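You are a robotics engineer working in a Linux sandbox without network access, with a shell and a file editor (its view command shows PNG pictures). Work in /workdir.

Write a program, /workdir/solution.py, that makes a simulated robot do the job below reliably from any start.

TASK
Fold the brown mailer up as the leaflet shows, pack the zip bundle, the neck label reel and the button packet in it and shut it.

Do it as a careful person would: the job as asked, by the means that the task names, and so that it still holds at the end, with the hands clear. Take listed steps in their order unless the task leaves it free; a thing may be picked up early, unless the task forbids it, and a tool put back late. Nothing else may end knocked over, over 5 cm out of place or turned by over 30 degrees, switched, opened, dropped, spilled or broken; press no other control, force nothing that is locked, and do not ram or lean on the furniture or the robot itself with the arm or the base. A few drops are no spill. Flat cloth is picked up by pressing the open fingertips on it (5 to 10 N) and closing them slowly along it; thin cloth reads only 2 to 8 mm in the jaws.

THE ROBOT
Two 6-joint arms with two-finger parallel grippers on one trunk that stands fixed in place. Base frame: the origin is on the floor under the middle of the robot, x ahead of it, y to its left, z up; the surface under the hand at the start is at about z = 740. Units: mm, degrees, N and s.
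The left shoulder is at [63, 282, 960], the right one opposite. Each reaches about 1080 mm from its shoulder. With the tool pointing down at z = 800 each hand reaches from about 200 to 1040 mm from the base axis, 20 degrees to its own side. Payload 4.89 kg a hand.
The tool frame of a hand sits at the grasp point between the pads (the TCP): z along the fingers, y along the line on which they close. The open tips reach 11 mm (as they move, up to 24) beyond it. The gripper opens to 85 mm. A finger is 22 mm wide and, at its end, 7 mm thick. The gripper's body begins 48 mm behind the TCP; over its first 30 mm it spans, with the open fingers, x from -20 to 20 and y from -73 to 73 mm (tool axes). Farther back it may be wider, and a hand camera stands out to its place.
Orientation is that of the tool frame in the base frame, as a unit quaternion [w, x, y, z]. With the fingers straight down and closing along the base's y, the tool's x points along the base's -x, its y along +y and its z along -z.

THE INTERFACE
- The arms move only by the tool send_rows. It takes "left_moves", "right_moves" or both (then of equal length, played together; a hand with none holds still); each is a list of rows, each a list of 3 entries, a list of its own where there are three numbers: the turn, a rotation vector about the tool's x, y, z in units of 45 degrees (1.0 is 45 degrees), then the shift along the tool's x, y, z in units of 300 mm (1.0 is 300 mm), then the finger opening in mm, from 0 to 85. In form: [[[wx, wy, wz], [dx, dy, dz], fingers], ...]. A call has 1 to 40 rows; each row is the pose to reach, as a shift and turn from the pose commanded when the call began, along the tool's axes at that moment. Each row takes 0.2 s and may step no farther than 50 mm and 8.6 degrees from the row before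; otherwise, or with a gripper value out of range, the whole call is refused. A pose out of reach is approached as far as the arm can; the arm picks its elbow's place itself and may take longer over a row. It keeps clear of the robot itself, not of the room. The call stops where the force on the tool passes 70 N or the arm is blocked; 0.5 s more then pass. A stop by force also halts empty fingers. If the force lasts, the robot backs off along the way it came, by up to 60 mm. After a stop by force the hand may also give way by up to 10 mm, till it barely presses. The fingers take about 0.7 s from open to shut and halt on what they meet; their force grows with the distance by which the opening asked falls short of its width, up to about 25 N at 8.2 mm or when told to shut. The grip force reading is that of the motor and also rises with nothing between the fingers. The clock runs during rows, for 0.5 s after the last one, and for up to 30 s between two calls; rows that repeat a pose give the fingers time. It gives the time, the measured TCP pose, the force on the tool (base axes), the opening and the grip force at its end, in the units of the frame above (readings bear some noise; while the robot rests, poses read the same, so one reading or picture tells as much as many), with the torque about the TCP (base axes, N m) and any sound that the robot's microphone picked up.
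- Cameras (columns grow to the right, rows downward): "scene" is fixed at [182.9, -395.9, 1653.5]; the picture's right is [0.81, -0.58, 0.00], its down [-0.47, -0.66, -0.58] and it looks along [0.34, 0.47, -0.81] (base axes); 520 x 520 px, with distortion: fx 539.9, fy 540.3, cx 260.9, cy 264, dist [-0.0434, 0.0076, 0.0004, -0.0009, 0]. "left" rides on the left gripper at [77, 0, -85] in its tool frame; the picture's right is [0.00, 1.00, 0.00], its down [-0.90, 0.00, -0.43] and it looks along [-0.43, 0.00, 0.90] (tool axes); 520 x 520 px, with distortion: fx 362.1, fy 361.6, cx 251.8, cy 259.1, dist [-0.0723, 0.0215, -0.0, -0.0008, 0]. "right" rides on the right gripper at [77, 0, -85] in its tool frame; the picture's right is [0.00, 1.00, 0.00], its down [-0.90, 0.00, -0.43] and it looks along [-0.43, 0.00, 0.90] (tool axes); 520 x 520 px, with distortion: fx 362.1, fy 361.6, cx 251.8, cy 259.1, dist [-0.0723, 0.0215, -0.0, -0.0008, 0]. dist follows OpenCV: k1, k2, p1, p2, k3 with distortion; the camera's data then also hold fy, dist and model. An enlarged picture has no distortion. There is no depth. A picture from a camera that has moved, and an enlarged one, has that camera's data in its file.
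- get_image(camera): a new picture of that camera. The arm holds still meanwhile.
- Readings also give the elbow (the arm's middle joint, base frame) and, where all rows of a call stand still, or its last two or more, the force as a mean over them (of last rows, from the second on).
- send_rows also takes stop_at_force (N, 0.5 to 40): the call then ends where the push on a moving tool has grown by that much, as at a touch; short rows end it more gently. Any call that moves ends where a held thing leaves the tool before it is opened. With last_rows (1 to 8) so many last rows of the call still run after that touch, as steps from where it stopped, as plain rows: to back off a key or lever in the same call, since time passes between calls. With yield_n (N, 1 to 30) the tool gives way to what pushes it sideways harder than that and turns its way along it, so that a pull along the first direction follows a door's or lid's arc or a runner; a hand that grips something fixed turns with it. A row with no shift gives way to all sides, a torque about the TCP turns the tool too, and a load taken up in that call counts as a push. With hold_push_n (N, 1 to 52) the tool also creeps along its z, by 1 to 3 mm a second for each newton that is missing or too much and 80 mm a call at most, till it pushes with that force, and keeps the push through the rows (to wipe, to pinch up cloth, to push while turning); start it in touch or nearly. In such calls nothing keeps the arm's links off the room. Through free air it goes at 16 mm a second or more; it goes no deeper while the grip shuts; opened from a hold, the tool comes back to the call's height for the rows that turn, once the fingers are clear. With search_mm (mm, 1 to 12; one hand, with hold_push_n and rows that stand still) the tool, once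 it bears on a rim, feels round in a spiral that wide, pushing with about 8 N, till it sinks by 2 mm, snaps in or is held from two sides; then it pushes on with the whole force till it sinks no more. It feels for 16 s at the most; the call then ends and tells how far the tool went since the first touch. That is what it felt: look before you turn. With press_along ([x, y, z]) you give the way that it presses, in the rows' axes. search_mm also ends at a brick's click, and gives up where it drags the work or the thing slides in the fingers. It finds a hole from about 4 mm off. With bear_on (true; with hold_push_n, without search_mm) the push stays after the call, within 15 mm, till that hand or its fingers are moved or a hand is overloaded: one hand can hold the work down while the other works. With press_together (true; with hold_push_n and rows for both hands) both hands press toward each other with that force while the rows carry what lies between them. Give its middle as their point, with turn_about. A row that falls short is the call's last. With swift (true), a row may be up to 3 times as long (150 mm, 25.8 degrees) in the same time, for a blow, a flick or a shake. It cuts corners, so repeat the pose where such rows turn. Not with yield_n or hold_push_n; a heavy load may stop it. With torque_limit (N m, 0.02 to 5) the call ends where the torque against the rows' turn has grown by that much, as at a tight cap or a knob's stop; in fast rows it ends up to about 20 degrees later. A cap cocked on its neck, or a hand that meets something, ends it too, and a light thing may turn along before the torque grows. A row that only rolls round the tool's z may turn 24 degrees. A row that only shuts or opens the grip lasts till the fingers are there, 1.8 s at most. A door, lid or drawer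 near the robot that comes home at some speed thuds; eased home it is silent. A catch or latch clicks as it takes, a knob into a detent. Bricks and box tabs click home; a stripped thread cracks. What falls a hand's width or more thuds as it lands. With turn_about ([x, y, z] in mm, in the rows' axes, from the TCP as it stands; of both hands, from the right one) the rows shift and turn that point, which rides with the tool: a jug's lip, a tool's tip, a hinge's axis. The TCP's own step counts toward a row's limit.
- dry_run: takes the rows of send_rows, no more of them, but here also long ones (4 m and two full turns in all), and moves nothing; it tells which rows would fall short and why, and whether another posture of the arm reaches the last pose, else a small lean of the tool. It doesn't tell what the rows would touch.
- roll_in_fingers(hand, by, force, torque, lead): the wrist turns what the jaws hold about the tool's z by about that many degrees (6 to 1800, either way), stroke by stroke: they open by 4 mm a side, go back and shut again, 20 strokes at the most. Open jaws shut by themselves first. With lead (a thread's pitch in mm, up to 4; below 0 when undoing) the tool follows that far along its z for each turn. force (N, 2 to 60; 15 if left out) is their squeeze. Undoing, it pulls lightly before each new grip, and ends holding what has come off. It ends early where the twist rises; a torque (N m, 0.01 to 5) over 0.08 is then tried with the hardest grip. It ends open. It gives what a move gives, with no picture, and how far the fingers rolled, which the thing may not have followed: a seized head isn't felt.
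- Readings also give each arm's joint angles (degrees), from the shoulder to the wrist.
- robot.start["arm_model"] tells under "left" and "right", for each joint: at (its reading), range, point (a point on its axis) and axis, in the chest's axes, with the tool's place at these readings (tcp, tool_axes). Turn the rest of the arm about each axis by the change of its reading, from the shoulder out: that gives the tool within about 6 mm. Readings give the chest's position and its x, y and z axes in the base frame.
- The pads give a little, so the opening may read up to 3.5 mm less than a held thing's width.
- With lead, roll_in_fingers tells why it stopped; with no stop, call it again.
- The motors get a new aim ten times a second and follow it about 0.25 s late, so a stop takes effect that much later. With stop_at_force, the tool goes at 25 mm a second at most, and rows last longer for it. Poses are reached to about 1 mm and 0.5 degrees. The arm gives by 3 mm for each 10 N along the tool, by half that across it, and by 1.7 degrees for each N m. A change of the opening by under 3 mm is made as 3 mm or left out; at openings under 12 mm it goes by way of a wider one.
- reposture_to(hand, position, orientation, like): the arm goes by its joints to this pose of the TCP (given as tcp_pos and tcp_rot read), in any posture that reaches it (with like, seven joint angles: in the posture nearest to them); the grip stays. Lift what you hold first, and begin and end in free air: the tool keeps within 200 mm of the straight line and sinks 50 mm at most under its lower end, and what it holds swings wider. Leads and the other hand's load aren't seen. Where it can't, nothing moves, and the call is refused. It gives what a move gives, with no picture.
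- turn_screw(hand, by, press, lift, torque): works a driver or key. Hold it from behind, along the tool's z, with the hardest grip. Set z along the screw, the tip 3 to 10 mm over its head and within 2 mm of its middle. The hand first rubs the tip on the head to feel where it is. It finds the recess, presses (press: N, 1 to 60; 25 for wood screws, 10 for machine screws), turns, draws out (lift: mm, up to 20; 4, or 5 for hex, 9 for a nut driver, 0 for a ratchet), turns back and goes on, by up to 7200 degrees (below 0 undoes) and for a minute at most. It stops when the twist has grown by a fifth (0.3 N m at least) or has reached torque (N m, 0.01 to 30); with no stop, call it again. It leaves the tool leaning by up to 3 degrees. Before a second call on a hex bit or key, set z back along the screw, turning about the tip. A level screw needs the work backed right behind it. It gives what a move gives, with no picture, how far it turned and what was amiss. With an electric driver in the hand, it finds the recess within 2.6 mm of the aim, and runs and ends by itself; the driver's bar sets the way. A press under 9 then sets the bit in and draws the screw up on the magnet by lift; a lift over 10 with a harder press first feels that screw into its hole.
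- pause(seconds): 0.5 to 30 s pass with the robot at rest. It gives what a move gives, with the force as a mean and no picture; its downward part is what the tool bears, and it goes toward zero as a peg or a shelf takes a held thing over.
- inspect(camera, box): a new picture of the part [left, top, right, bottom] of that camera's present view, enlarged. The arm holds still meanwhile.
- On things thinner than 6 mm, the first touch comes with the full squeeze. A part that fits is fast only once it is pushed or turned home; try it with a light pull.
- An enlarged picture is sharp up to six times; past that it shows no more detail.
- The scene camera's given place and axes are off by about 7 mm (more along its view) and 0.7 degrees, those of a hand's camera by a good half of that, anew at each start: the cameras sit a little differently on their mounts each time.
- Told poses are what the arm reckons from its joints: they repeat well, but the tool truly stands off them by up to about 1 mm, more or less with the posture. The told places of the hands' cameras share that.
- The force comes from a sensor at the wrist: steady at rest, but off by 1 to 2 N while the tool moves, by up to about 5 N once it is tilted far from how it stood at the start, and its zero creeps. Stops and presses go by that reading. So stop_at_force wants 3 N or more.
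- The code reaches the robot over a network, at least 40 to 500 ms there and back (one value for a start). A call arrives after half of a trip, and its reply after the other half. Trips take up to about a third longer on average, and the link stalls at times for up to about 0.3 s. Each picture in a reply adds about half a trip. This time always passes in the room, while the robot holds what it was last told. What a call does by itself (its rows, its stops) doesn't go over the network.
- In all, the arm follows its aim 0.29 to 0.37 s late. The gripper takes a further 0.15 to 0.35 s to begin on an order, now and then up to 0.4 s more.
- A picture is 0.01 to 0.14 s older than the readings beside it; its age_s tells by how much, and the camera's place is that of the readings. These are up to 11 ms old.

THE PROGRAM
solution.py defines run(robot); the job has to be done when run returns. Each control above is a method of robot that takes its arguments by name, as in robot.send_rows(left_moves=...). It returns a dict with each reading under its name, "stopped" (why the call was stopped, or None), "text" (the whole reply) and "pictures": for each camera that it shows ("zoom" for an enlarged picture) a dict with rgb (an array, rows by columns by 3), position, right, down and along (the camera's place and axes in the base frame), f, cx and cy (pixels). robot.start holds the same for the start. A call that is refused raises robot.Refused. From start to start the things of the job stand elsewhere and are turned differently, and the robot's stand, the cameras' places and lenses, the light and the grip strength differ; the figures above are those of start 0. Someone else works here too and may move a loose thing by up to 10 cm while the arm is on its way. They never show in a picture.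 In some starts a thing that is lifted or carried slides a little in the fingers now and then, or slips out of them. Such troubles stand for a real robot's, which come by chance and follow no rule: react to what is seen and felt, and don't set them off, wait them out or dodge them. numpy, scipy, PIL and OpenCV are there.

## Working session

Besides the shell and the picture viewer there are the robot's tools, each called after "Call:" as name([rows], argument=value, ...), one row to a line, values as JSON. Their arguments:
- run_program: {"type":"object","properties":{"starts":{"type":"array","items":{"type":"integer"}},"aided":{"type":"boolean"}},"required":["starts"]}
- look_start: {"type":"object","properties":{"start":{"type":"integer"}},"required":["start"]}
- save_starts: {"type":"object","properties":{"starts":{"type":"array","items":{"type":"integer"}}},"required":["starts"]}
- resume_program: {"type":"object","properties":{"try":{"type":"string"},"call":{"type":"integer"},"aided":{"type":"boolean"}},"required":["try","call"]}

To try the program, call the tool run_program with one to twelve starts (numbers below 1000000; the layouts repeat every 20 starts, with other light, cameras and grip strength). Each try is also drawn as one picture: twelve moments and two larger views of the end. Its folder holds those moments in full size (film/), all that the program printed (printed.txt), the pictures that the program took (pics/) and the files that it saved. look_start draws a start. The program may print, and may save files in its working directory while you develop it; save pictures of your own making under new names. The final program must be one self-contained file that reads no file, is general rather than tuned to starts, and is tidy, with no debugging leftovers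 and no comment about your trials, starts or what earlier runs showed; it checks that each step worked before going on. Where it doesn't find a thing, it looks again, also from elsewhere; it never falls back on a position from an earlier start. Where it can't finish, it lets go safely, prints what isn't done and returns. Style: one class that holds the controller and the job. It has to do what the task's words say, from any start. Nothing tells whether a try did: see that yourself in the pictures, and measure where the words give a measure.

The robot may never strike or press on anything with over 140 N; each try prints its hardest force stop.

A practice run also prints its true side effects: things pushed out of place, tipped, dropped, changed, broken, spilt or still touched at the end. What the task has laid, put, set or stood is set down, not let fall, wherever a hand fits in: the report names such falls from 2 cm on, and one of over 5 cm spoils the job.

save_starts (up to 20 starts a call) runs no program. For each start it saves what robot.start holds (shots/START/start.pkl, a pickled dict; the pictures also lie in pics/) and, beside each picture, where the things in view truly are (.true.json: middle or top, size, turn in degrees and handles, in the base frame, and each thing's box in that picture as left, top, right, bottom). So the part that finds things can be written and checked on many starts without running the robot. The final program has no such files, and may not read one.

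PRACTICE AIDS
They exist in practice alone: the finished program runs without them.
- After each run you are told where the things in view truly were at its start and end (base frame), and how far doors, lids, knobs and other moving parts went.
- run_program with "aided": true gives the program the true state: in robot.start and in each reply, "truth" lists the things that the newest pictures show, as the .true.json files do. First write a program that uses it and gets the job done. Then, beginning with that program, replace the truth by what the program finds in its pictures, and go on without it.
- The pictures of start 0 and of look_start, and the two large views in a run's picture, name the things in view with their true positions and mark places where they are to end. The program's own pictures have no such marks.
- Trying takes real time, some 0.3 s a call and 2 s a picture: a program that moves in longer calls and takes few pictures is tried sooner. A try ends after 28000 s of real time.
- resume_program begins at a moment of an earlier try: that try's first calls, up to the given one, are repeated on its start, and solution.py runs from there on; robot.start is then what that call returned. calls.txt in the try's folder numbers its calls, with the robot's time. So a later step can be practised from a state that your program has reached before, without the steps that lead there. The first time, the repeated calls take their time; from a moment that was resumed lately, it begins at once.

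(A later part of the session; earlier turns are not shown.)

```bash
cd /workdir/src; wc -l p*.py; cat mk.sh; cat p3.py
```

```text
  155 p0.py
  171 p1.py
  159 p2.py
  138 p2b.py
  633 p3.py
    4 p4.py
 1260 total
#!/bin/bash
# mk.sh final | mk.sh [extra python lines]
cd /workdir/src
if [ "$1" = final ]; then cat p0.py p1.py p2.py p2b.py p3.py p4.py > ../solution.py
else (cat p0.py p1.py p2.py p2b.py p3.py dbg.py; for l in "$@"; do echo "$l"; done) > ../solution.py; fi
    # ------------------------------------------------------------------ handling the goods

    def grasp_pose(self, name, at, camera_way):
        """The hand leans toward its camera, so as to clear the lid later; the zips are held near one end.

        It leans less where the forearm would come near the room's wall, or where the elbow cannot fold so far.
        """
        length, width = GOODS[name]
        zips = name == 'zip bundle'
        span, point = (width, (*at, 0) + 42 * camera_way) if zips else (length, np.array([*at, 0.0]))
        upward = Z * cos(17) + camera_way * sin(17)
        upward = unit(upward - V * max(0, (point[1] - 440) / 266 + upward[1]))
        wrist = point + 266 * upward * (1, 1, 0) - (60, np.copysign(420, point[1]), 0)
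        too_near = max(0, 300 - np.linalg.norm(wrist))
        axes = pointing(-upward - unit(wrist) * too_near / 266, camera_way)
        height = 3 + 11 * abs(axes[2, 0]) + span / 2 * abs(axes[2, 1])
        return point + (TABLE + height) * Z - finger_reach(span) * axes[:, 2], axes, span, too_near > 15

    def pick(self, name):
        """Takes the item off the table with the hand on its side, after a close look at it."""
        if name not in self.goods:
            self.search_for(name)
        for _ in range(5):
            item = self.goods[name]
            side = 1 if item.at[1] > self.box['y'] else -1
            yaw = {'zip bundle': item.yaw, 'button packet': item.yaw + 90, 'neck label reel': side * 35}[name]
            way = turn(Z, yaw) @ U
            way *= np.sign(way @ (-0.8, -0.6 * side, 0))
            hover = np.array([min(item.at[0], 780), min(item.at[1], 440), TABLE + 170]), pointing(-Z, way), 85
            beside_lid = abs(item.at[1] - self.box['y']) < 260 and self.box.get('back', 0) > 30
            if beside_lid:
                hover = self.shifted(hover, z=130)
            descent = max(self.aim[side][0][2] - 60 - hover[0][2], 0)
            self.move(side, [self.shifted(hover, z=descent), hover], 230)
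            if name not in self.note_goods([self.picture(side)]):
                self.search_for(name)
            elif np.linalg.norm(self.goods[name].at - item.at) < 12 and (
                    name == 'neck label reel' or abs(wrapped(self.goods[name].yaw - item.yaw, 180)) < 8):
                break
        else:
            raise Setback(f'the {name} does not stay in one place')
        if name != 'neck label reel':
            way = turn(Z, wrapped(self.goods[name].yaw - item.yaw, 180)) @ way
        position, axes, span, cramped = self.grasp_pose(name, self.goods[name].at, way)
        self.move(side, [(position + 28 * Z, axes, span + 20)], 180)
        if self.touch(side, (position, axes, span + 20), 6, 25) > 4:
            raise Setback(f'the fingers came down on something beside the {name}')
        self.grip(side, span - 6)
        self.carried = SimpleNamespace(name=name, side=side, span=span, way=way, grasp=self.aim[side],
                                       at=self.goods[name].at, cramped=cramped)
        self.move(side, [self.shifted(self.aim[side], z=28)], 80)
        self.check_hold()

    def check_hold(self):
        held = self.carried
        if not held.span - 4.8 < self.opening(held.side) < held.span + 6:
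            self.carried = None
            raise Setback(f'the {held.name} is not in the fingers')

    def carrying(self, at, way):
        """The pose that holds the carried item as it lay, with its middle at a place and the camera toward way."""
        held = self.carried
        rotation = turn(Z, np.degrees(np.arctan2(np.cross(held.way, way)[2], held.way @ way)))
        position, axes, opening = held.grasp
        return (*at, 0) + rotation @ (position - (*held.at, 0)), rotation @ axes, opening

    def put_aside(self):
        """Sets the carried item down on a free place outside the room that the folding needs."""
        held = self.carried
        others = [item.at for name, item in self.goods.items() if name != held.name]
        nearest = max(self.edge + 80, 500)
        places = [np.array([nearest + ahead, held.side * aside]) for aside in (390, 490) for ahead in (0, 100, 200)]
        at = min(places, key=lambda place: (sum(max(0, 95 - np.linalg.norm(place - other)) for other in others),
                                            np.linalg.norm(place - held.at) + 3 * abs(place[1])))
        pose = self.carrying(at, -U)
        height = max(self.aim[held.side][0][2] - pose[0][2], 28)
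        self.move(held.side, [self.shifted(pose, z=height), self.shifted(pose, z=12)], 150)
        self.check_hold()
        self.touch(held.side, self.shifted(pose, z=-1), 5, 20)
        self.carried = None
        self.grip(held.side, held.span + 16)
        self.move(held.side, [self.shifted(self.aim[held.side], z=130)], 200)
        self.goods[held.name] = SimpleNamespace(at=at, yaw=90 if held.name == 'button packet' else 0)

    def in_the_way(self, name):
        """Whether the item lies where the mailer is to be folded, or where the blank passes on its way there."""
        item, (length, width) = self.goods[name], GOODS[name]
        way = np.array([cos(item.yaw), sin(item.yaw)])
        points = [item.at + way * share * (length - width) / 2 for share in (-1, 0, 1)]
        if min(abs(y) for _, y in points) < 315 + width / 2:
            return True
        start = np.array([self.box[key] for key in ('x', 'y', 'heading')])
        for pose in np.linspace(start, (self.edge + 95, 0, 0), 8):
            for x, y in points:
                u, v, _ = turn(Z, -pose[2]) @ (x - pose[0], y - pose[1], 0)
                if any(cv2.pointPolygonTest(np.float32(panel[3]), (u, v), True) > -width / 2 - 8
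                       for panel in PANELS.values()):
                    return True
        return False

    def make_room(self):
        for name in GOODS:
            if name not in self.goods:
                self.search_for(name)
        for name in sorted(GOODS, key=lambda name: -abs(self.goods[name].at[1])):
            if self.in_the_way(name):
                self.pick(name)
                self.put_aside()
        self.note_goods(self.look(reach=120))
        return not any(self.in_the_way(name) for name in GOODS)

    def is_packed(self, name):
        u, v = self.in_mailer_frame(self.goods[name].at)
        return abs(u) < 45 and abs(v) < 72

    def pack(self, name):
        """Carries the item low to the mailer, lifts it over the wall and sets it in as deep as the hand fits."""
        if self.is_packed(name):
            return True
        self.pick(name)
        if self.carried.cramped:
            self.put_aside()
            self.pick(name)
        held, side = self.carried, self.carried.side
        zips = name == 'zip bundle'

        def inside():
            u, v, z = SLOTS[name]
            if zips:
                return self.tip((u, v + side * 40, z), -Z, side * V, held.grasp[2], finger_reach(held.span) * Z)
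            return self.tip((u, v, z), leaning(-20, -16 * np.sign(v)), -U, held.grasp[2], finger_reach(held.span) * Z)

        goal, position = inside(), self.aim[side][0]
        aside = np.array([goal[0][0], self.box['y'] + side * 230, position[2]])
        level = self.carrying(held.at, turn(Z, self.box['heading']) @ (side * V if zips else -U))[1]
        self.move(side, [(aside, level, goal[2])], 150)
        self.check_hold()
        self.look([-side], reach=120)
        self.move(-side, [self.shifted(self.aim[-side], v=-side * 110)], 230)
        goal = inside()
        above = self.shifted(goal, z=122 - SLOTS[name][2] if zips else 70)
        self.move(side, [(np.r_[aside[:2], above[0][2]], *above[1:]), above], 150)
        self.check_hold()
        self.move(side, [self.shifted(goal, z=45)], 80)
        if self.touch(side, goal, 5, 25) > 10:
            self.move(side, [above], 80)
            raise Setback(f'the {name} met something on its way in')
        self.carried = None
        self.grip(side, held.span + 6)
        self.move(side, [above], 100)
        self.move(side, [self.shifted(above, u=-30, v=side * 100, z=50)], 200)
        if name not in self.note_goods(self.look()):
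            self.search_for(name)
        return self.is_packed(name)

    # ------------------------------------------------------------------ raising the front and back walls

    def bring_to_edge(self):
        """Slides the blank under a fingertip on each side flap till its front wall overhangs the table's edge."""
        def on_flap(side, share, z):
            x, y, heading = now + share * miss
            spot = (x, y, TABLE + z + finger_reach(0)) + turn(Z, heading) @ V * side * 150
            return spot, pointing(-Z, side * V), 0

        for _ in range(5):
            now = np.array([self.box[key] for key in ('x', 'y', 'heading')])
            miss = (max(self.edge + 95, 394), 0, 0) - now
            overhang = self.edge + 125 - self.box['x'] - 40 * sin(self.box['heading'])
            if 14 < overhang < min(42, self.edge - 262) and (np.abs(miss[1:]) < (25, 6)).all():
                return True
            self.move_both({side: [on_flap(side, 0, 150), on_flap(side, 0, 24)] for side in HAND}, 200)
            for side in HAND:
                if not 0 < self.touch(side, on_flap(side, 0, -8), 5, 20) < 18:
                    raise Setback('a fingertip did not meet the flat blank')
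            self.move_both({side: [on_flap(side, 0, -4)] for side in HAND})
            shares = np.linspace(0.15, 1.05, 7)
            self.move_both({side: [on_flap(side, share, -4) for share in shares] for side in HAND}, 60)
            self.move_both({side: [on_flap(side, 1.05, z) for z in (20, 150)] for side in HAND})
            self.box.update(zip(('x', 'y', 'heading'), now + miss))
            self.look(reach=80)
        return False

    def raise_front(self):
        """One hand holds the floor; the other lifts the front wall from below and creases it well past upright."""
        def push(angle, lean=28):
            along = leaning(-lean, 0)
            inward = np.sign(pointing(along, -V)[0, 1])
            if angle >= 74:
                point, _ = outer_face('front', {'front': angle}, -113, -40)
                return self.tip(point, along, -V, 0, (0, 4.8 * inward, 23.8))
            point, _ = outer_face('front', {'front': angle}, -125, -40)
            return self.tip(point, along, -V, 0, (0, 11 * inward, 7.8))

        start = max(self.box.get('front', 0) - 10, 0)
        if not start and not self.bring_to_edge():
            return False
        ready = self.shifted(push(start, 12), u=-10)
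        hold = self.tip((21, 0, 3), leaning(17, 17), V)
        self.move(-1, [self.shifted(ready, u=-25, v=-60, z=170)], 230)
        self.press_down(1, hold, 45, [self.shifted(hold, z=110)])
        self.unsure = ['front']
        self.move(-1, [self.shifted(ready, u=-20, z=90), self.shifted(ready, z=30), ready], 200)
        angles = (0, 5, 10, 15, 20, 30, 40, 50, 60, 70, 80, 90, 100, 110, 120, 131, 142)
        self.move(-1, [push(start)] + [push(angle) for angle in angles if angle > start], 55)
        self.wait(25 if start else 18)
        back = push(70)
        self.move(-1, [push(angle) for angle in (130, 119, 108, 97, 86, 75)] + [self.shifted(back, u=-15)], 100)
        self.move(-1, [self.shifted(back, u=-15, v=-150, z=120)], 230)
        self.stop_pressing(1, 100)
        self.box['front'] = 82
        self.look()
        return self.box['front'] > 76

    def front_hold(self, angle, opening, frame, roll=0, about=0, lift=0, depth=30):
        """The left hand on the front wall standing at that angle, with the mailer rolled about the line v = about."""
        upward, rolled, axis = Z * sin(angle) - U * cos(angle), turn(U, -roll), V * about
        point = np.array([-54, 30, HALF_CARD + lift]) + upward * (71 - depth)
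        if opening:
            upward = turn(V, -6 if depth > 0 else -10) @ upward
        return self.tip(rolled @ (point - axis) + axis, rolled @ -(upward * cos(15) + V * sin(15)), rolled @ V,
                        opening, 23.8 * Z, frame)

    def pinch(self, side, approach):
        self.move(side, approach, 200)
        if not 1.5 < self.grip(side, 0) < 9:
            raise Setback('the holding hand missed the wall')
        self.pinching.add(side)

    def pinch_front(self):
        angle = self.box['front']
        above, astride = (self.front_hold(angle, 36, self.box, depth=depth) for depth in (-12, 30))
        self.pinch(1, [self.shifted(above, -45, 70, 110), self.shifted(above, -45, 0, 20), above, astride,
                       self.front_hold(angle, 0, self.box)[:2] + (22,)])

    def release_front(self, frame, angle):
        self.grip(1, 22)
        above, astride = (self.front_hold(angle, 36, frame, depth=depth) for depth in (-12, 30))
        self.move(1, [astride, above, self.shifted(above, u=-45, z=25)])

    def work_place(self, heading=0.0):
        return {'x': float(np.clip(520, self.edge + 105, self.edge + 145)), 'y': 0.0, 'heading': heading}

    def lift_back(self):
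        """Tilts the blank by its front wall to get a finger under the far end, and gives the back its first bend."""
        along = turn(Z, 10) @ leaning(0, -66)
        axes, front = pointing(along, V), self.box['front']

        def under(angle, sag=1):
            point, normal = outer_face('tuck flap', {'back': angle, 'lid': 9 * sag, 'tuck flap': 3 * sag}, 264, -78)
            point = point + normal * (11 * abs(axes[:, 0] @ normal) + 12 * abs(axes[:, 1] @ normal)) + along * 28
            return self.tip(np.maximum(point, (-np.inf, -np.inf, 14)), along, V)

        self.unsure = ['back', 'rocked']
        self.pinch_front()
        frame = {**self.work_place(), 'x': self.edge + 95}
        self.box.update(frame)
        start = under(0, 0)
        self.move(1, [self.front_hold(front, 0, frame, lift=2)], 60, 20)
        self.move_both({1: [self.front_hold(front, 0, frame, roll=13, about=200)],
                        -1: [self.shifted(start, v=-45, z=120)]}, 230)
        self.move(-1, [self.shifted(start, v=-45), start])
        self.move(1, [self.front_hold(front, 0, frame)], 60, 15)
        self.grip(1, 36)
        hold = self.tip((0, -10, 3), leaning(-8, 25), -U)
        self.press_down(1, hold, 45, [self.front_hold(front, 36, frame, depth=-30), self.shifted(hold, z=97)])
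        self.move(-1, [under(angle) for angle in (6, 12, 20, 30, 40, 50, 60, 70, 80)], 100)
        self.move(-1, [under(angle, 0) for angle in (65, 50, 33, 24)] + [self.shifted(under(24, 0), v=-90)])
        self.stop_pressing(1, 100)
        self.box.update(back=0, rocked=30)
< truncated lines 282-355 >
...82 * end, radius, yaw, opening)

        if self.box.get(name, 0) < 70:
            first = at(0, 0, -2, self.box[wall] - 3)
            self.move(side, [self.shifted(first, 14 * end, side * 35, 10), self.shifted(first, u=14 * end)], 200)
            self.turn_in(side, at, 148)
            self.box[name] = 85

    def on_inner_wall(self, side, angle, roll, lean, radius, opening=None):
        """The inner finger on the inner wall; with no opening given, the outer one lies behind the outer wall."""
        angles = {HAND[side] + ' outer': angle, HAND[side] + ' top': roll / 2}
        point, normal = outer_face(HAND[side] + ' inner', angles, -12, side * (171.2 + radius))
        along = leaning(0, side * lean)
        if opening is None:
            opening = 30
            for _ in range(4):
                position, axes, _ = self.against(point, normal, along, -U, opening, -side)
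                other = position + axes @ (0, side * opening / 2, finger_reach(opening))
                opening += (95.2 - side * self.in_mailer_frame(other)[1]) / cos(lean)
        return self.against(point, normal, along, -U, opening, -side)

    def raise_flap(self, side, hold):
        """While the other hand tilts the mailer, a finger gets under the side flap, stands it up and bends it in."""
        def under_end(angle, roll):
            angles = {HAND[side] + ' outer': angle, HAND[side] + ' top': roll / 2}
            point, _ = outer_face(HAND[side] + ' inner', angles, -12, side * 240)
            position, axes, opening = self.tip(point, leaning(0, side * 40), -U, 0, (0, -side * 12, 1.8))
            return np.maximum(position, (-np.inf, -np.inf, TABLE + 23)), axes, opening

        start = self.shifted(under_end(0, 0), v=-side * 12)
        self.move(side, [self.shifted(self.aim[side], v=side * 10, z=35)])
        self.move_both({-side: [hold(tilted=True)], side: [self.shifted(start, v=side * 42, z=60)]}, 200)
        self.move(side, [self.shifted(start, v=side * 42), start])
        self.move(-side, [hold()], 60, 15)
        self.move(side, [under_end(angle, 12) for angle in (12, 20, 30, 40)]
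                  + [self.on_inner_wall(side, angle, 14, lean, 40, opening)
                     for angle, lean, opening in ((50, 40, 0), (65, 38, 15), (80, 30, 35), (90, 25, 50))], 90)
        self.move(side, [self.on_inner_wall(side, 90, roll, 25, 40, 52) for roll in (30, 50, 70)]
                  + [self.on_inner_wall(side, 90, 90, 22, 36)], 60)

    def catch_flap(self, side):
        """Takes a side flap that has sprung back half way between the open fingers and stands it up again."""
        name, path = HAND[side] + ' outer', []
        for angle, lean, opening in ((30, 58, 82), (50, 52, 76), (65, 42, 68), (78, 32, 58), (90, 22, 48)):
            point, normal = outer_face(name, {name: angle}, -12, side * 151)
            path.append(self.against(point, normal, leaning(0, side * lean), -U, opening, side))
        self.move(side, [self.shifted(path[0], v=side * 50, z=130), self.shifted(path[0], v=side * 40, z=25)], 200)
        self.move(side, path, 50)

    def astride(self, side, opening, z):
        """The fingers either side of the side wall, with the outer one on it."""
        return self.tip((-12, side * (95.2 - max(opening, 10) / 2), z), -Z, -U, opening)

    def latch_wall(self, side):
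        """Pinches the inner wall to the outer one, pushes its tabs down into the slots and presses the wall's top.

        The arm gives, so an aim a little below the table makes a steady push of about 30 N.
        """
        self.clicked = False
        self.move(side, [self.astride(side, 44, 22)], 40)
        for opening in (44, 34, 25, 17, 11, 0):
            self.move(side, [self.astride(side, opening, 8)] * 2, 40)
        closed = self.opening(side) < 14
        if closed:
            self.move(side, [self.astride(side, 0, z) for z in (-6, -6, 8)], 20)
        self.grip(side, 26)
        self.move(side, [self.astride(side, 10, z)[:2] + (26,) for z in (8, 92)], 100)
        self.grip(side, 0)
        self.move(side, [self.astride(side, 0, 82)], 60)
        for force in (20, 25, 28):
            self.touch(side, self.shifted(self.astride(side, 0, 60), v=-side), force)
        self.move(side, [self.shifted(self.aim[side], z=45)], 100)
        self.move(side, [self.shifted(self.aim[side], -25, side * 60, 30)])
        self.box.update({f'{HAND[side]} {part}': 90 for part in ('outer', 'top', 'front ear', 'back ear')},
                        front=90, back=90)
        return closed

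    def close_side(self, side):
        """The other hand holds a wall upright while this one turns both ears in and rolls the side wall over them."""
        frame, outer = self.work_place(), HAND[side] + ' outer'
        standing = self.box.get(outer, 0)
        if side > 0:
            angle = self.box['back']
            outside = self.back_hold(angle, 40, self.box, out=85)
            self.pinch(-1, [self.shifted(outside, z=110), outside, self.back_hold(angle, 40, self.box)])

            def hold(tilted=False):
                if tilted:
                    return self.back_hold(80, 0, frame, roll=7, about=150, lift=8)
                return self.back_hold(87, 0, frame, lift=-2)

            self.move(-1, [self.back_hold(angle, 0, frame, lift=3), hold()], 60, 20)
            self.box.update(frame, back=87)
        else:
            self.pinch_front()

            def hold(tilted=False):
                if tilted:
                    return self.front_hold(90, 0, frame, roll=9, about=150)
                return self.front_hold(90, 0, frame, lift=-2)

            self.move(1, [self.front_hold(self.box['front'], 0, frame, lift=1), hold()], 60, 20)
            self.box.update(frame, front=90)
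        self.look([side])
        self.unsure = [outer, HAND[side] + ' top'] + ['back'] * (side > 0)
        if standing < 28:
            self.move(side, [self.tip((60, side * 185, 150), leaning(0, side * 50), Z)], 230)
            for wall in ('back', 'front'):
                self.fold_ear(side, wall)
            self.raise_flap(side, hold)
        elif standing < 80:
            self.catch_flap(side)
        if standing < 80:
            for step in ((105, 16, 36), (120, 10, 38), (135, 5, 41), (150, 0, 48)):
                self.move(side, [self.on_inner_wall(side, 90, *step)], 40)
        else:
            self.move(side, [self.shifted(self.astride(side, 44, 130), v=side * 50), self.astride(side, 44, 90)], 200)
        closed = self.latch_wall(side)
        if side > 0:
            self.grip(-1, 38)
            self.move(-1, [self.back_hold(88, 38, frame, out=95)])
        else:
            self.release_front(frame, 90)
        self.look()
        return closed and self.box[outer] >= 80 and (self.clicked or standing >= 80)

    # ------------------------------------------------------------------ shutting the lid

    def bend_flap(self):
        """Swings the mailer round a little, so that the right hand can take the tuck flap by its end and crease it."""
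        def on_flap(angle, opening, out=0):
            rotation, offset = panel_frames({**self.box, 'tuck flap': angle})['tuck flap']
            along = V * cos(5) - rotation[:, 0] * sin(5)
            return self.tip(rotation @ (271.6, -56, 0) + offset - along * out, along, rotation[:, 0], opening, 23.8 * Z)

        self.pinch_front()
        frame = self.work_place(27)
        self.move(1, [self.front_hold(90, 0, frame)], 60, 20)
        self.box.update(frame)
        self.look([-1])
        start, self.unsure = self.box['tuck flap'], ['tuck flap']
        self.pinch(-1, [self.shifted(on_flap(start, 40, 80), z=50), on_flap(start, 40, 60), on_flap(start, 40)])
        self.move(-1, [on_flap(angle, 0) for angle in (15, 30, 45, 60, 75, 90, 105, 114) if angle > start])
        self.wait(3)
        self.move(-1, [on_flap(angle, 0) for angle in (100, 85, 68)])
        self.grip(-1, 30)
        self.move(-1, [on_flap(68, 30, 110)])
        self.move(-1, [self.tip((70, -190, 210), leaning(0, -60), Z, 30)])
        frame = self.work_place()
        self.move(1, [self.front_hold(90, 0, frame)], 60, 20)
        self.box.update(frame)
        self.box['tuck flap'] = 65
        self.release_front(frame, 90)
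        self.look()
        return self.box['tuck flap'] > 52

    def hold_side_wall(self):
        """The right hand presses the mailer down by the top of its side wall, clear of the lid's way."""
        hold = self.tip((0, -85.5, 77), leaning(0, -24), -V, 70, (-11, 0, finger_reach(70)))
        self.press_down(-1, hold, 25, [self.shifted(hold, -30, -110, 130), self.shifted(hold, 0, -45, 36)])

    def fold_wing(self, side):
        name = HAND[side] + ' wing'

        def at(angle, opening=None, farther=0):
            lid = np.interp(angle, (0, 20, 40, 105), (0, 8, 8, 2)) if opening == 0 else 2
            return self.squeeze(side, name, {'back': 88, 'lid': lid, name: angle}, 187, 48 + farther, 0, opening)

        frame = self.work_place()
        if side > 0:
            self.hold_side_wall()
        else:
            self.pinch_front()
            self.move(1, [self.front_hold(90, 0, frame, lift=-2)], 60, 20)
            self.box.update(frame)
        first, self.unsure = self.shifted(at(0, 0), u=16), [name]
        self.move(side, [self.shifted(first, v=side * 45, z=70), self.shifted(first, v=side * 45, z=10), first], 200)
        self.turn_in(side, at, 158)
        if side > 0:
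            self.stop_pressing(-1, 30, 60)
        else:
            self.release_front(frame, 90)
        self.box[name] = 90
        self.look()
        return self.box[name] > 80

    def open_lid(self):
        """Lifts a lid that has sprung back half way by its tuck flap, so that the flap can be led in anew."""
        along = leaning(0, 60)
        axes, start = pointing(along, V), self.box['lid']

        def under(lid, slack=0):
            point, normal = outer_face('tuck flap', {**self.box, 'lid': lid}, 280, 78)
            depth = 2 * HALF_CARD + 11 * abs(axes[:, 0] @ normal) + 12 * abs(axes[:, 1] @ normal) + slack
            return self.tip(point - normal * depth + along * 24, along, V)

        self.hold_side_wall()
        self.unsure = ['lid', 'tuck flap']
        first = under(start, 7)
        self.move(1, [self.shifted(first, v=90, z=110), self.shifted(first, v=60), first], 200)
        self.move(1, [under(lid) for lid in np.linspace(start, -20, 7)], 80)
        self.wait(3)
        self.move(1, [under(lid, 7) for lid in (0, 20, 40)] + [self.shifted(under(40, 7), v=70)], 80)
        self.stop_pressing(-1, 50, 40)
        self.box['lid'] = 20
        self.look()

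    def shut(self):
        """Cages lid and tuck flap between the left fingers, leads the flap in behind the front wall, presses home."""
        opening = 44

        def caged(lid, flap, lean, slack=0):
            angles, along = {'back': 89, 'lid': lid, 'tuck flap': flap}, leaning(lean, 0)
            finger = np.sign(-pointing(along, V)[0, 1])
            position, axes, _ = self.against(*outer_face('tuck flap', angles, 265, 10), along, V, opening, finger)
            other = position + axes @ (0, -finger * opening / 2, finger_reach(opening))
            point, normal = outer_face('lid', angles, 180, 0)
            gap = (other - self.in_base_frame(point)) @ turn(Z, self.box['heading']) @ normal - slack
            return self.against(*outer_face('tuck flap', angles, 265 + gap / sin(flap), 10), along, V, opening, finger)

        def on_lid(lid, radius):
            point, normal = outer_face('lid', {'back': 89, 'lid': lid}, 125 + radius, 10)
            return self.against(point, normal, -Z, V, opening, np.sign(pointing(-Z, V)[0, 1]))

        tucked = self.box['lid'] > 55 and self.box['tuck flap'] > 80
        if self.box['lid'] > 38 and not tucked:
            self.open_lid()
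        self.hold_side_wall()
        self.unsure = ['lid', 'tuck flap']
        if tucked:
            self.move(1, [self.shifted(on_lid(80, 72), z=height) for height in (110, 40)], 200)
        else:
            start = max(self.box['lid'], 0)
            lean = max(10 - 0.8 * start, -20)
            first = caged(start, min(self.box['tuck flap'] - 8, 55), lean, 12)
            self.move(1, [self.shifted(first, v=60, z=70), self.shifted(first, z=35), first], 200)
            self.move(1, [caged(start + lid, flap, lean, slack)
                          for lid, flap, slack in ((3, 70, 8), (5, 85, 6), (6, 100, 5), (7, 112, 4))], 40)
            steps = ((12, 114, 8, 3), (20, 114, 5, 3), (30, 114, 0, 2), (38, 115, -5, 1), (46, 116, -10),
                     (52, 116, -10), (58, 116, -10), (63, 113, -10), (67, 110, -10), (72, 104, -10), (77, 99, -8))
            for step in steps:
                if step[0] > start + 7:
                    self.move(1, [caged(*step)], 50)
        self.move(1, [on_lid(80, 63), on_lid(84, 72), on_lid(87, 88)], 40)
        self.touch(1, on_lid(98, 88), 15, 10)
        self.wait(3)
        self.move(1, [self.shifted(self.aim[1], z=70)], 50)
        self.stop_pressing(-1, 50, 40)
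        self.box.update({'lid': 90, 'tuck flap': 90})
        self.look(low=True)
        return self.box['lid'] > 83 and self.box['tuck flap'] > 80

    # ------------------------------------------------------------------ the job

    def attempt(self, step, *arguments):
        """Runs a step till its own check says that it has worked, five times at the most."""
        upset = False
        for _ in range(5):
            try:
                if upset:
                    self.let_go()
                    self.note_goods(self.look(reach=120))
                    upset = False
                if step(*arguments):
                    return True
            except (Setback, self.robot.Refused) as trouble:
                print('Setback:', trouble)
                upset = True
        return False

    def do_job(self):
        steps = [('making room', self.make_room),
                 ('raising the front wall', self.raise_front),
                 ('lifting the back wall', self.lift_back),
                 ('raising the back wall', self.raise_back),
                 ('closing the left side', self.close_side, 1),
                 ('closing the right side', self.close_side, -1),
                 *((f'packing the {name}', self.pack, name) for name in SLOTS),
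                 ('bending the tuck flap', self.bend_flap),
                 ('folding the right wing', self.fold_wing, -1),
                 ('folding the left wing', self.fold_wing, 1),
                 ('shutting the lid', self.shut)]
        try:
            self.survey()
            while steps and self.attempt(*steps[0][1:]):
                steps.pop(0)
            if steps:
                self.let_go()
        except (Setback, self.robot.Refused) as trouble:
            print('Giving up:', trouble)
        print('Not done: ' + ', '.join(step[0] for step in steps) if steps else 'The mailer is packed and shut.')
```

```bash
cd /workdir/src; cat p0.py p1.py
```

```text
"""Folds the brown mailer, packs the zip bundle, the reel and the button packet in it, and shuts it.

The mailer's frame has its origin on the table under the middle of its floor, with u toward the lid, v to the
left and z up.  A side is +1 (left) or -1 (right).  Lengths are in mm, angles in degrees, forces in N.
"""
import re
from types import SimpleNamespace

import cv2
import numpy as np
from scipy.ndimage import map_coordinates
from scipy.spatial.transform import Rotation

TABLE = 740.0
HALF_CARD = 1.4
U, V, Z = np.eye(3)
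HAND = {1: 'left', -1: 'right'}

GOODS = {'zip bundle': (127, 27), 'button packet': (58, 40), 'neck label reel': (50, 50)}
GOODS_HEIGHT = 16
# in the order of packing: where each item goes (u, v), and how far down the hand fits there (z of the fingertips)
SLOTS = {'zip bundle': (-20, 0, 39), 'neck label reel': (21, -35, 21), 'button packet': (22, 33, 21)}


def mirrored(points):
    return points + [(u, -v) for u, v in points[::-1]]


# name: (parent, a point on the hinge, the way outward from the hinge, outline), all on the flat blank
PANELS = {
    'floor': (None, None, None, mirrored([(-54, 93.3), (54, 93.3)])),
    'front': ('floor', (-54, 0), (-1, 0), mirrored([(-54, 90), (-125, 90)])),
    'back': ('floor', (54, 0), (1, 0), mirrored([(54, 90), (125, 90)])),
    'lid': ('back', (125, 0), (1, 0), mirrored([(125, 82), (229.6, 82)])),
    'tuck flap': ('lid', (229.6, 0), (1, 0), mirrored([(229.6, 78.3), (277, 78.3), (290, 70.5), (295.6, 57)])),
}
for _side, _hand in HAND.items():
    _ear = [(57, 90), (123, 90), (121.2, 115), (106.8, 140.2), (57, 140.2)]
    for _name, _parent, _hinge, _outline in (
            ('front ear', 'front', 90, [(-u, v) for u, v in _ear]),
            ('back ear', 'back', 90, _ear),
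            ('wing', 'lid', 82, [(126, 82), (224, 82), (201.5, 145), (171, 145), (148, 125), (133, 105)]),
            ('outer', 'floor', 93.3, [(-55.6, 93.3), (55.6, 93.3), (55.6, 164.2), (-55.6, 164.2)]),
            ('top', _hand + ' outer', 164.2, [(-52, 164.2), (52, 164.2), (52, 171.2), (-52, 171.2)]),
            ('inner', _hand + ' top', 171.2, [(-51.5, 171.2), (51.5, 171.2), (48.8, 240.3), (-48.8, 240.3)])):
        PANELS[f'{_hand} {_name}'] = (_parent, (0, _side * _hinge), (0, _side), [(u, _side * v) for u, v in _outline])


def sin(degrees):
    return np.sin(np.radians(degrees))


def cos(degrees):
    return np.cos(np.radians(degrees))


def unit(vector):
    return np.asarray(vector, float) / np.linalg.norm(vector)


def turn(axis, degrees):
    x, y, z = unit(axis)
    cross = np.array([[0, -z, y], [z, 0, -x], [-y, x, 0]])
    return np.eye(3) + sin(degrees) * cross + (1 - cos(degrees)) * cross @ cross


def wrapped(degrees, period=360):
    return (degrees + period / 2) % period - period / 2


def pointing(along, x):
    """The tool's axes for fingers along the given direction and the camera's side as near as can be to x."""
    along = unit(along)
    x = unit(x - along * (along @ x))
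    return np.stack([x, np.cross(along, x), along], 1)


def leaning(u=0, v=0):
    """The fingers' direction when the hand leans from upright toward u and toward v."""
    return -unit([np.tan(np.radians(u)), np.tan(np.radians(v)), 1])


def blend(first, second, share):
    """An orientation between two others; the wrist turns the way that keeps it inside its range."""
    down, parts = pointing(-Z, -U), []
    for axes in (first, second):
        normal = np.cross(-Z, axes[:, 2])
        lean = normal / max(np.linalg.norm(normal), 1e-9) * np.arctan2(np.linalg.norm(normal), -axes[2, 2])
        x = Rotation.from_rotvec(-lean).apply(axes[:, 0])
        parts.append(np.array([lean[0], lean[1], np.arctan2(-x[1], -x[0])]))
    mixed = parts[0] * (1 - share) + parts[1] * share
    return (Rotation.from_rotvec(mixed * (1, 1, 0)) * Rotation.from_rotvec(mixed * Z)).as_matrix() @ down


def angle_between(first, second):
    return np.degrees(np.arccos(np.clip((np.trace(first.T @ second) - 1) / 2, -1, 1)))


def finger_reach(opening):
    """How far the fingertips stand beyond the TCP."""
    return np.sqrt(57 ** 2 - (opening / 2 - 5.3) ** 2) - 32.95


def panel_frames(angles):
    """Each panel's rotation and offset in the mailer's frame.

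    An inner wall bends as far as its wall top.  'rocked' is how far the lid's weight has tipped the floor up.
    """
    rocked, pivot = turn(V, angles.get('rocked', 0)), 54 * U
    frames = {'floor': (rocked, pivot - rocked @ pivot + HALF_CARD * Z)}
    for name, (parent, hinge, outward, _) in PANELS.items():
        if parent:
            rotation, offset = frames[parent]
            angle = angles.get(name.replace('inner', 'top'), 0) + angles.get('rocked', 0) * (name == 'back')
            if angle:
                bend, hinge = turn([outward[1], -outward[0], 0], angle), np.array([*hinge, 0.0])
                rotation, offset = rotation @ bend, rotation @ (hinge - bend @ hinge) + offset
            frames[name] = rotation, offset
    return frames


def placed_panels(state):
    """The same in the base frame, for a state that also holds the mailer's x, y and heading."""
    heading, origin = turn(Z, state['heading']), np.array([state['x'], state['y'], TABLE])
    return {name: (heading @ rotation, heading @ offset + origin)
            for name, (rotation, offset) in panel_frames(state).items()}


def outer_face(name, angles, u, v):
    """A point on the outer face of a panel, given by its place on the flat blank, and that face's normal."""
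    rotation, offset = panel_frames(angles)[name]
    return rotation @ (u, v, -HALF_CARD) + offset, -rotation[:, 2]


class Setback(Exception):
    """A step did not go as it should; the hands let go and it is tried again."""


class Packer:
    """Controls both arms and carries out the job.  A pose is (TCP position, tool axes, finger opening)."""

    def __init__(self, robot):
        self.robot = robot
        self.reading = robot.start
        self.aim = {side: (*self.measured(side), min(self.opening(side), 85.0)) for side in HAND}
        self.clicked = False
        self.table_tint = {}
        self.mounting = {}
        self.edge = None  # the x of the table's front edge
        self.box = {}  # the mailer's x, y and heading, and the angle of each panel by its name
        self.unsure = []  # the panels that were worked on since the last look
        self.goods = {}
        self.carried = None
        self.pinching = set()  # the sides whose fingers are shut on a panel

    # ------------------------------------------------------------------ moving

    def measured(self, side):
        w, x, y, z = self.reading[HAND[side] + '_tcp_rot']
        return np.array(self.reading[HAND[side] + '_tcp_pos'], float), Rotation.from_quat([x, y, z, w]).as_matrix()

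    def opening(self, side):
        return float(self.reading[HAND[side] + '_opening'])

    def resync(self, side):
        """Takes the measured pose for the commanded one, which holds where nothing pushes on the hand."""
        self.aim[side] = (*self.measured(side), self.aim[side][2])

    def note(self, reply):
        self.reading = reply
        self.clicked |= bool(re.search(r'heard:.*click', reply.get('text') or ''))

    def wait(self, seconds):
        self.note(self.robot.pause(seconds=seconds))

    def rows_along(self, paths, speed, spin):
        """Cuts the hands' paths into rows of equal number that keep to the speed and the rate of turn."""
        rows, now = {side: [] for side in paths}, {side: self.aim[side] for side in paths}
        for index in range(max(map(len, paths.values()))):
            goal = {side: path[min(index, len(path) - 1)] for side, path in paths.items()}
            count = 1
            for side in paths:
                turns = [blend(now[side][1], goal[side][1], share) for share in np.linspace(0, 1, 5)]
                seconds = max(np.linalg.norm(goal[side][0] - now[side][0]) / speed,
                              4 * max(map(angle_between, turns, turns[1:])) / spin)
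                count = max(count, int(np.ceil(seconds / 0.2 - 0.01)))
            for side in paths:
                rows[side] += [(now[side][0] + share * (goal[side][0] - now[side][0]),
                                blend(now[side][1], goal[side][1], share), goal[side][2])
                               for share in np.arange(1, count + 1) / count]
            now = goal
        return rows

    def send(self, rows, **options):
        """Sends rows of poses as they are; returns why the call was stopped, or None."""
        moves = {}
        for side, poses in rows.items():
            start, axes, _ = self.aim[side]
            moves[HAND[side] + '_moves'] = [
                [(Rotation.from_matrix(axes.T @ turned).as_rotvec() / (np.pi / 4)).tolist(),
                 (axes.T @ (position - start) / 300).tolist(), float(np.clip(opening, 0, 85))]
                for position, turned, opening in poses]
        self.note(self.robot.send_rows(**moves, **options))
        self.aim.update({side: poses[-1] for side, poses in rows.items()})
        return self.reading['stopped']

    def check_pinch(self, paths):
        """A hand that has lost its panel must not go on, or the shut fingers would come down on the card's edge."""
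        for side in self.pinching & set(paths):
            if paths[side][0][2] > 0:
                self.pinching.remove(side)
            elif self.opening(side) < 1.5:
                raise Setback(f'the card slipped out of the {HAND[side]} hand')

    def move_both(self, paths, speed=150, spin=40):
        """Moves the hands along their paths.  A load that leaves the fingers stops a call, but not the move."""
        while all(paths.values()):
            self.check_pinch(paths)
            rows = self.rows_along(paths, speed, spin)
            done, stopped = 40, self.send({side: poses[:40] for side, poses in rows.items()})
            if stopped:
                row = re.search(r'row (\d+)', stopped)
                done = int(row.group(1)) - 1 if row else 0
                for side in paths:
                    self.aim[side] = (*self.measured(side), rows[side][done][2])
                if 'left the tool' not in stopped:
                    raise Setback(stopped)
            paths = {side: poses[done:] for side, poses in rows.items()}
        for side in paths:
            if np.linalg.norm(self.measured(side)[0] - self.aim[side][0]) > 25:
                raise Setback(f'the {HAND[side]} hand fell short of its pose')

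    def move(self, side, path, speed=150, spin=40):
        self.move_both({side: path}, speed, spin)

    def touch(self, side, pose, force, speed=12):
        """Moves straight toward the pose until the push has grown by that force; returns the way left over."""
        start = self.aim[side][0]
        rows = self.rows_along({side: [pose]}, max(speed, np.linalg.norm(pose[0] - start) / 7.9), 40)
        stopped = self.send(rows, stop_at_force=force)
        if not stopped:
            return 0.0
        way = unit(pose[0] - start)
        left_over = max((pose[0] - self.measured(side)[0]) @ way, 0.0)
        self.aim[side] = (pose[0] - left_over * way, *pose[1:])
        return left_over

    def grip(self, side, opening):
        self.move(side, [(*self.aim[side][:2], opening)])
        return self.opening(side)

    def in_mailer_frame(self, at):
        return (turn(Z, -self.box['heading']) @ (at[0] - self.box['x'], at[1] - self.box['y'], 0))[:2]

    def in_base_frame(self, point):
        return (self.box['x'], self.box['y'], TABLE) + turn(Z, self.box['heading']) @ point

    def shifted(self, pose, u=0, v=0, z=0, opening=None):
        """The pose moved along the mailer's axes."""
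        shift = turn(Z, self.box['heading']) @ (u, v, z)
        return pose[0] + shift, pose[1], pose[2] if opening is None else opening

    def tip(self, point, along, x, opening=0, offset=None, frame=None):
        """The pose that has the fingertips, or the tool's point at offset, at a point in the mailer's frame."""
        frame = frame or self.box
        heading = turn(Z, frame['heading'])
        axes = heading @ pointing(along, x)
        offset = finger_reach(opening) * Z if offset is None else offset
        return (frame['x'], frame['y'], TABLE) + heading @ point - axes @ offset, axes, opening

    def against(self, point, normal, along, x, opening, finger):
        """The pose in which one finger (+1 or -1 on the tool's y) bears on a face at a point, without entering it."""
        axes, reach = pointing(along, x), finger_reach(opening)
        corners = np.array([(width, finger * (opening / 2 + thickness), reach - back) for width in (-11, 11)
                            for thickness, back in ((0, 0), (4.8, 0), (12, 6.5))]) @ axes.T
        end = axes @ (0, finger * (opening / 2 + 2.4), reach)
        return self.tip(point - end - normal * ((corners - end) @ normal).min(), along, x, opening, np.zeros(3))

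    def press_down(self, side, pose, force, approach):
        """Comes down on the card at the pose and keeps pressing there while the other hand works."""
        self.move(side, approach + [self.shifted(pose, z=11)], 200)
        if not 0 < self.touch(side, self.shifted(pose, z=-11), 7) < 19:
            raise Setback('the holding hand did not meet the card where it should')
        self.send({side: [self.aim[side]] * 5}, hold_push_n=force, bear_on=True,
                  press_along=(-self.aim[side][1][2]).tolist())
        self.resync(side)

    def stop_pressing(self, side, height, outward=0):
        self.send(self.rows_along({side: [self.shifted(self.aim[side], z=25),
                                          self.shifted(self.aim[side], v=side * outward, z=height + 12)]}, 150, 40))
        self.resync(side)

    def view_pose(self, side):
        return np.array([self.box['x'] + 15, self.box['y'] + side * 140, TABLE + 320]), pointing(-Z, side * V), 85

    def stand_back(self, sides):
        """Takes the hands round the mailer to where they look down on it from either side."""
        paths = {}
        for side in sides:
            (position, axes, opening), view = self.aim[side], self.view_pose(side)
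            if position[2] > TABLE + 280:
                paths[side] = [self.aim[side], view] if len(sides) > 1 else [view]
            else:
                aside = self.box['y'] + side * max(side * (position[1] - self.box['y']), 190)
                height = max(position[2] + 20, TABLE + 190)
                paths[side] = [(np.array([position[0], aside, height]), blend(axes, view[1], 0.5), opening), view]
        self.move_both(paths, 230)
        for side in sides:
            if np.linalg.norm(self.measured(side)[0] - self.aim[side][0]) > 0.9:
                self.resync(side)

    def let_go(self):
        """Sets down what is carried, opens what is gripped, and backs both hands out along their fingers."""
        self.pinching.clear()
        if self.carried:
            self.put_aside()
        for side in HAND:
            self.resync(side)
            position, axes, _ = self.aim[side]
            if position[2] < TABLE + 280:
                opening = min(self.opening(side) + 22, 85) if self.opening(side) > 1.5 else 0
                self.grip(side, opening)
                self.send(self.rows_along({side: [(position - 80 * axes[:, 2] + 15 * Z, axes, opening)]}, 80, 40))
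                self.resync(side)
        self.stand_back(HAND)
```

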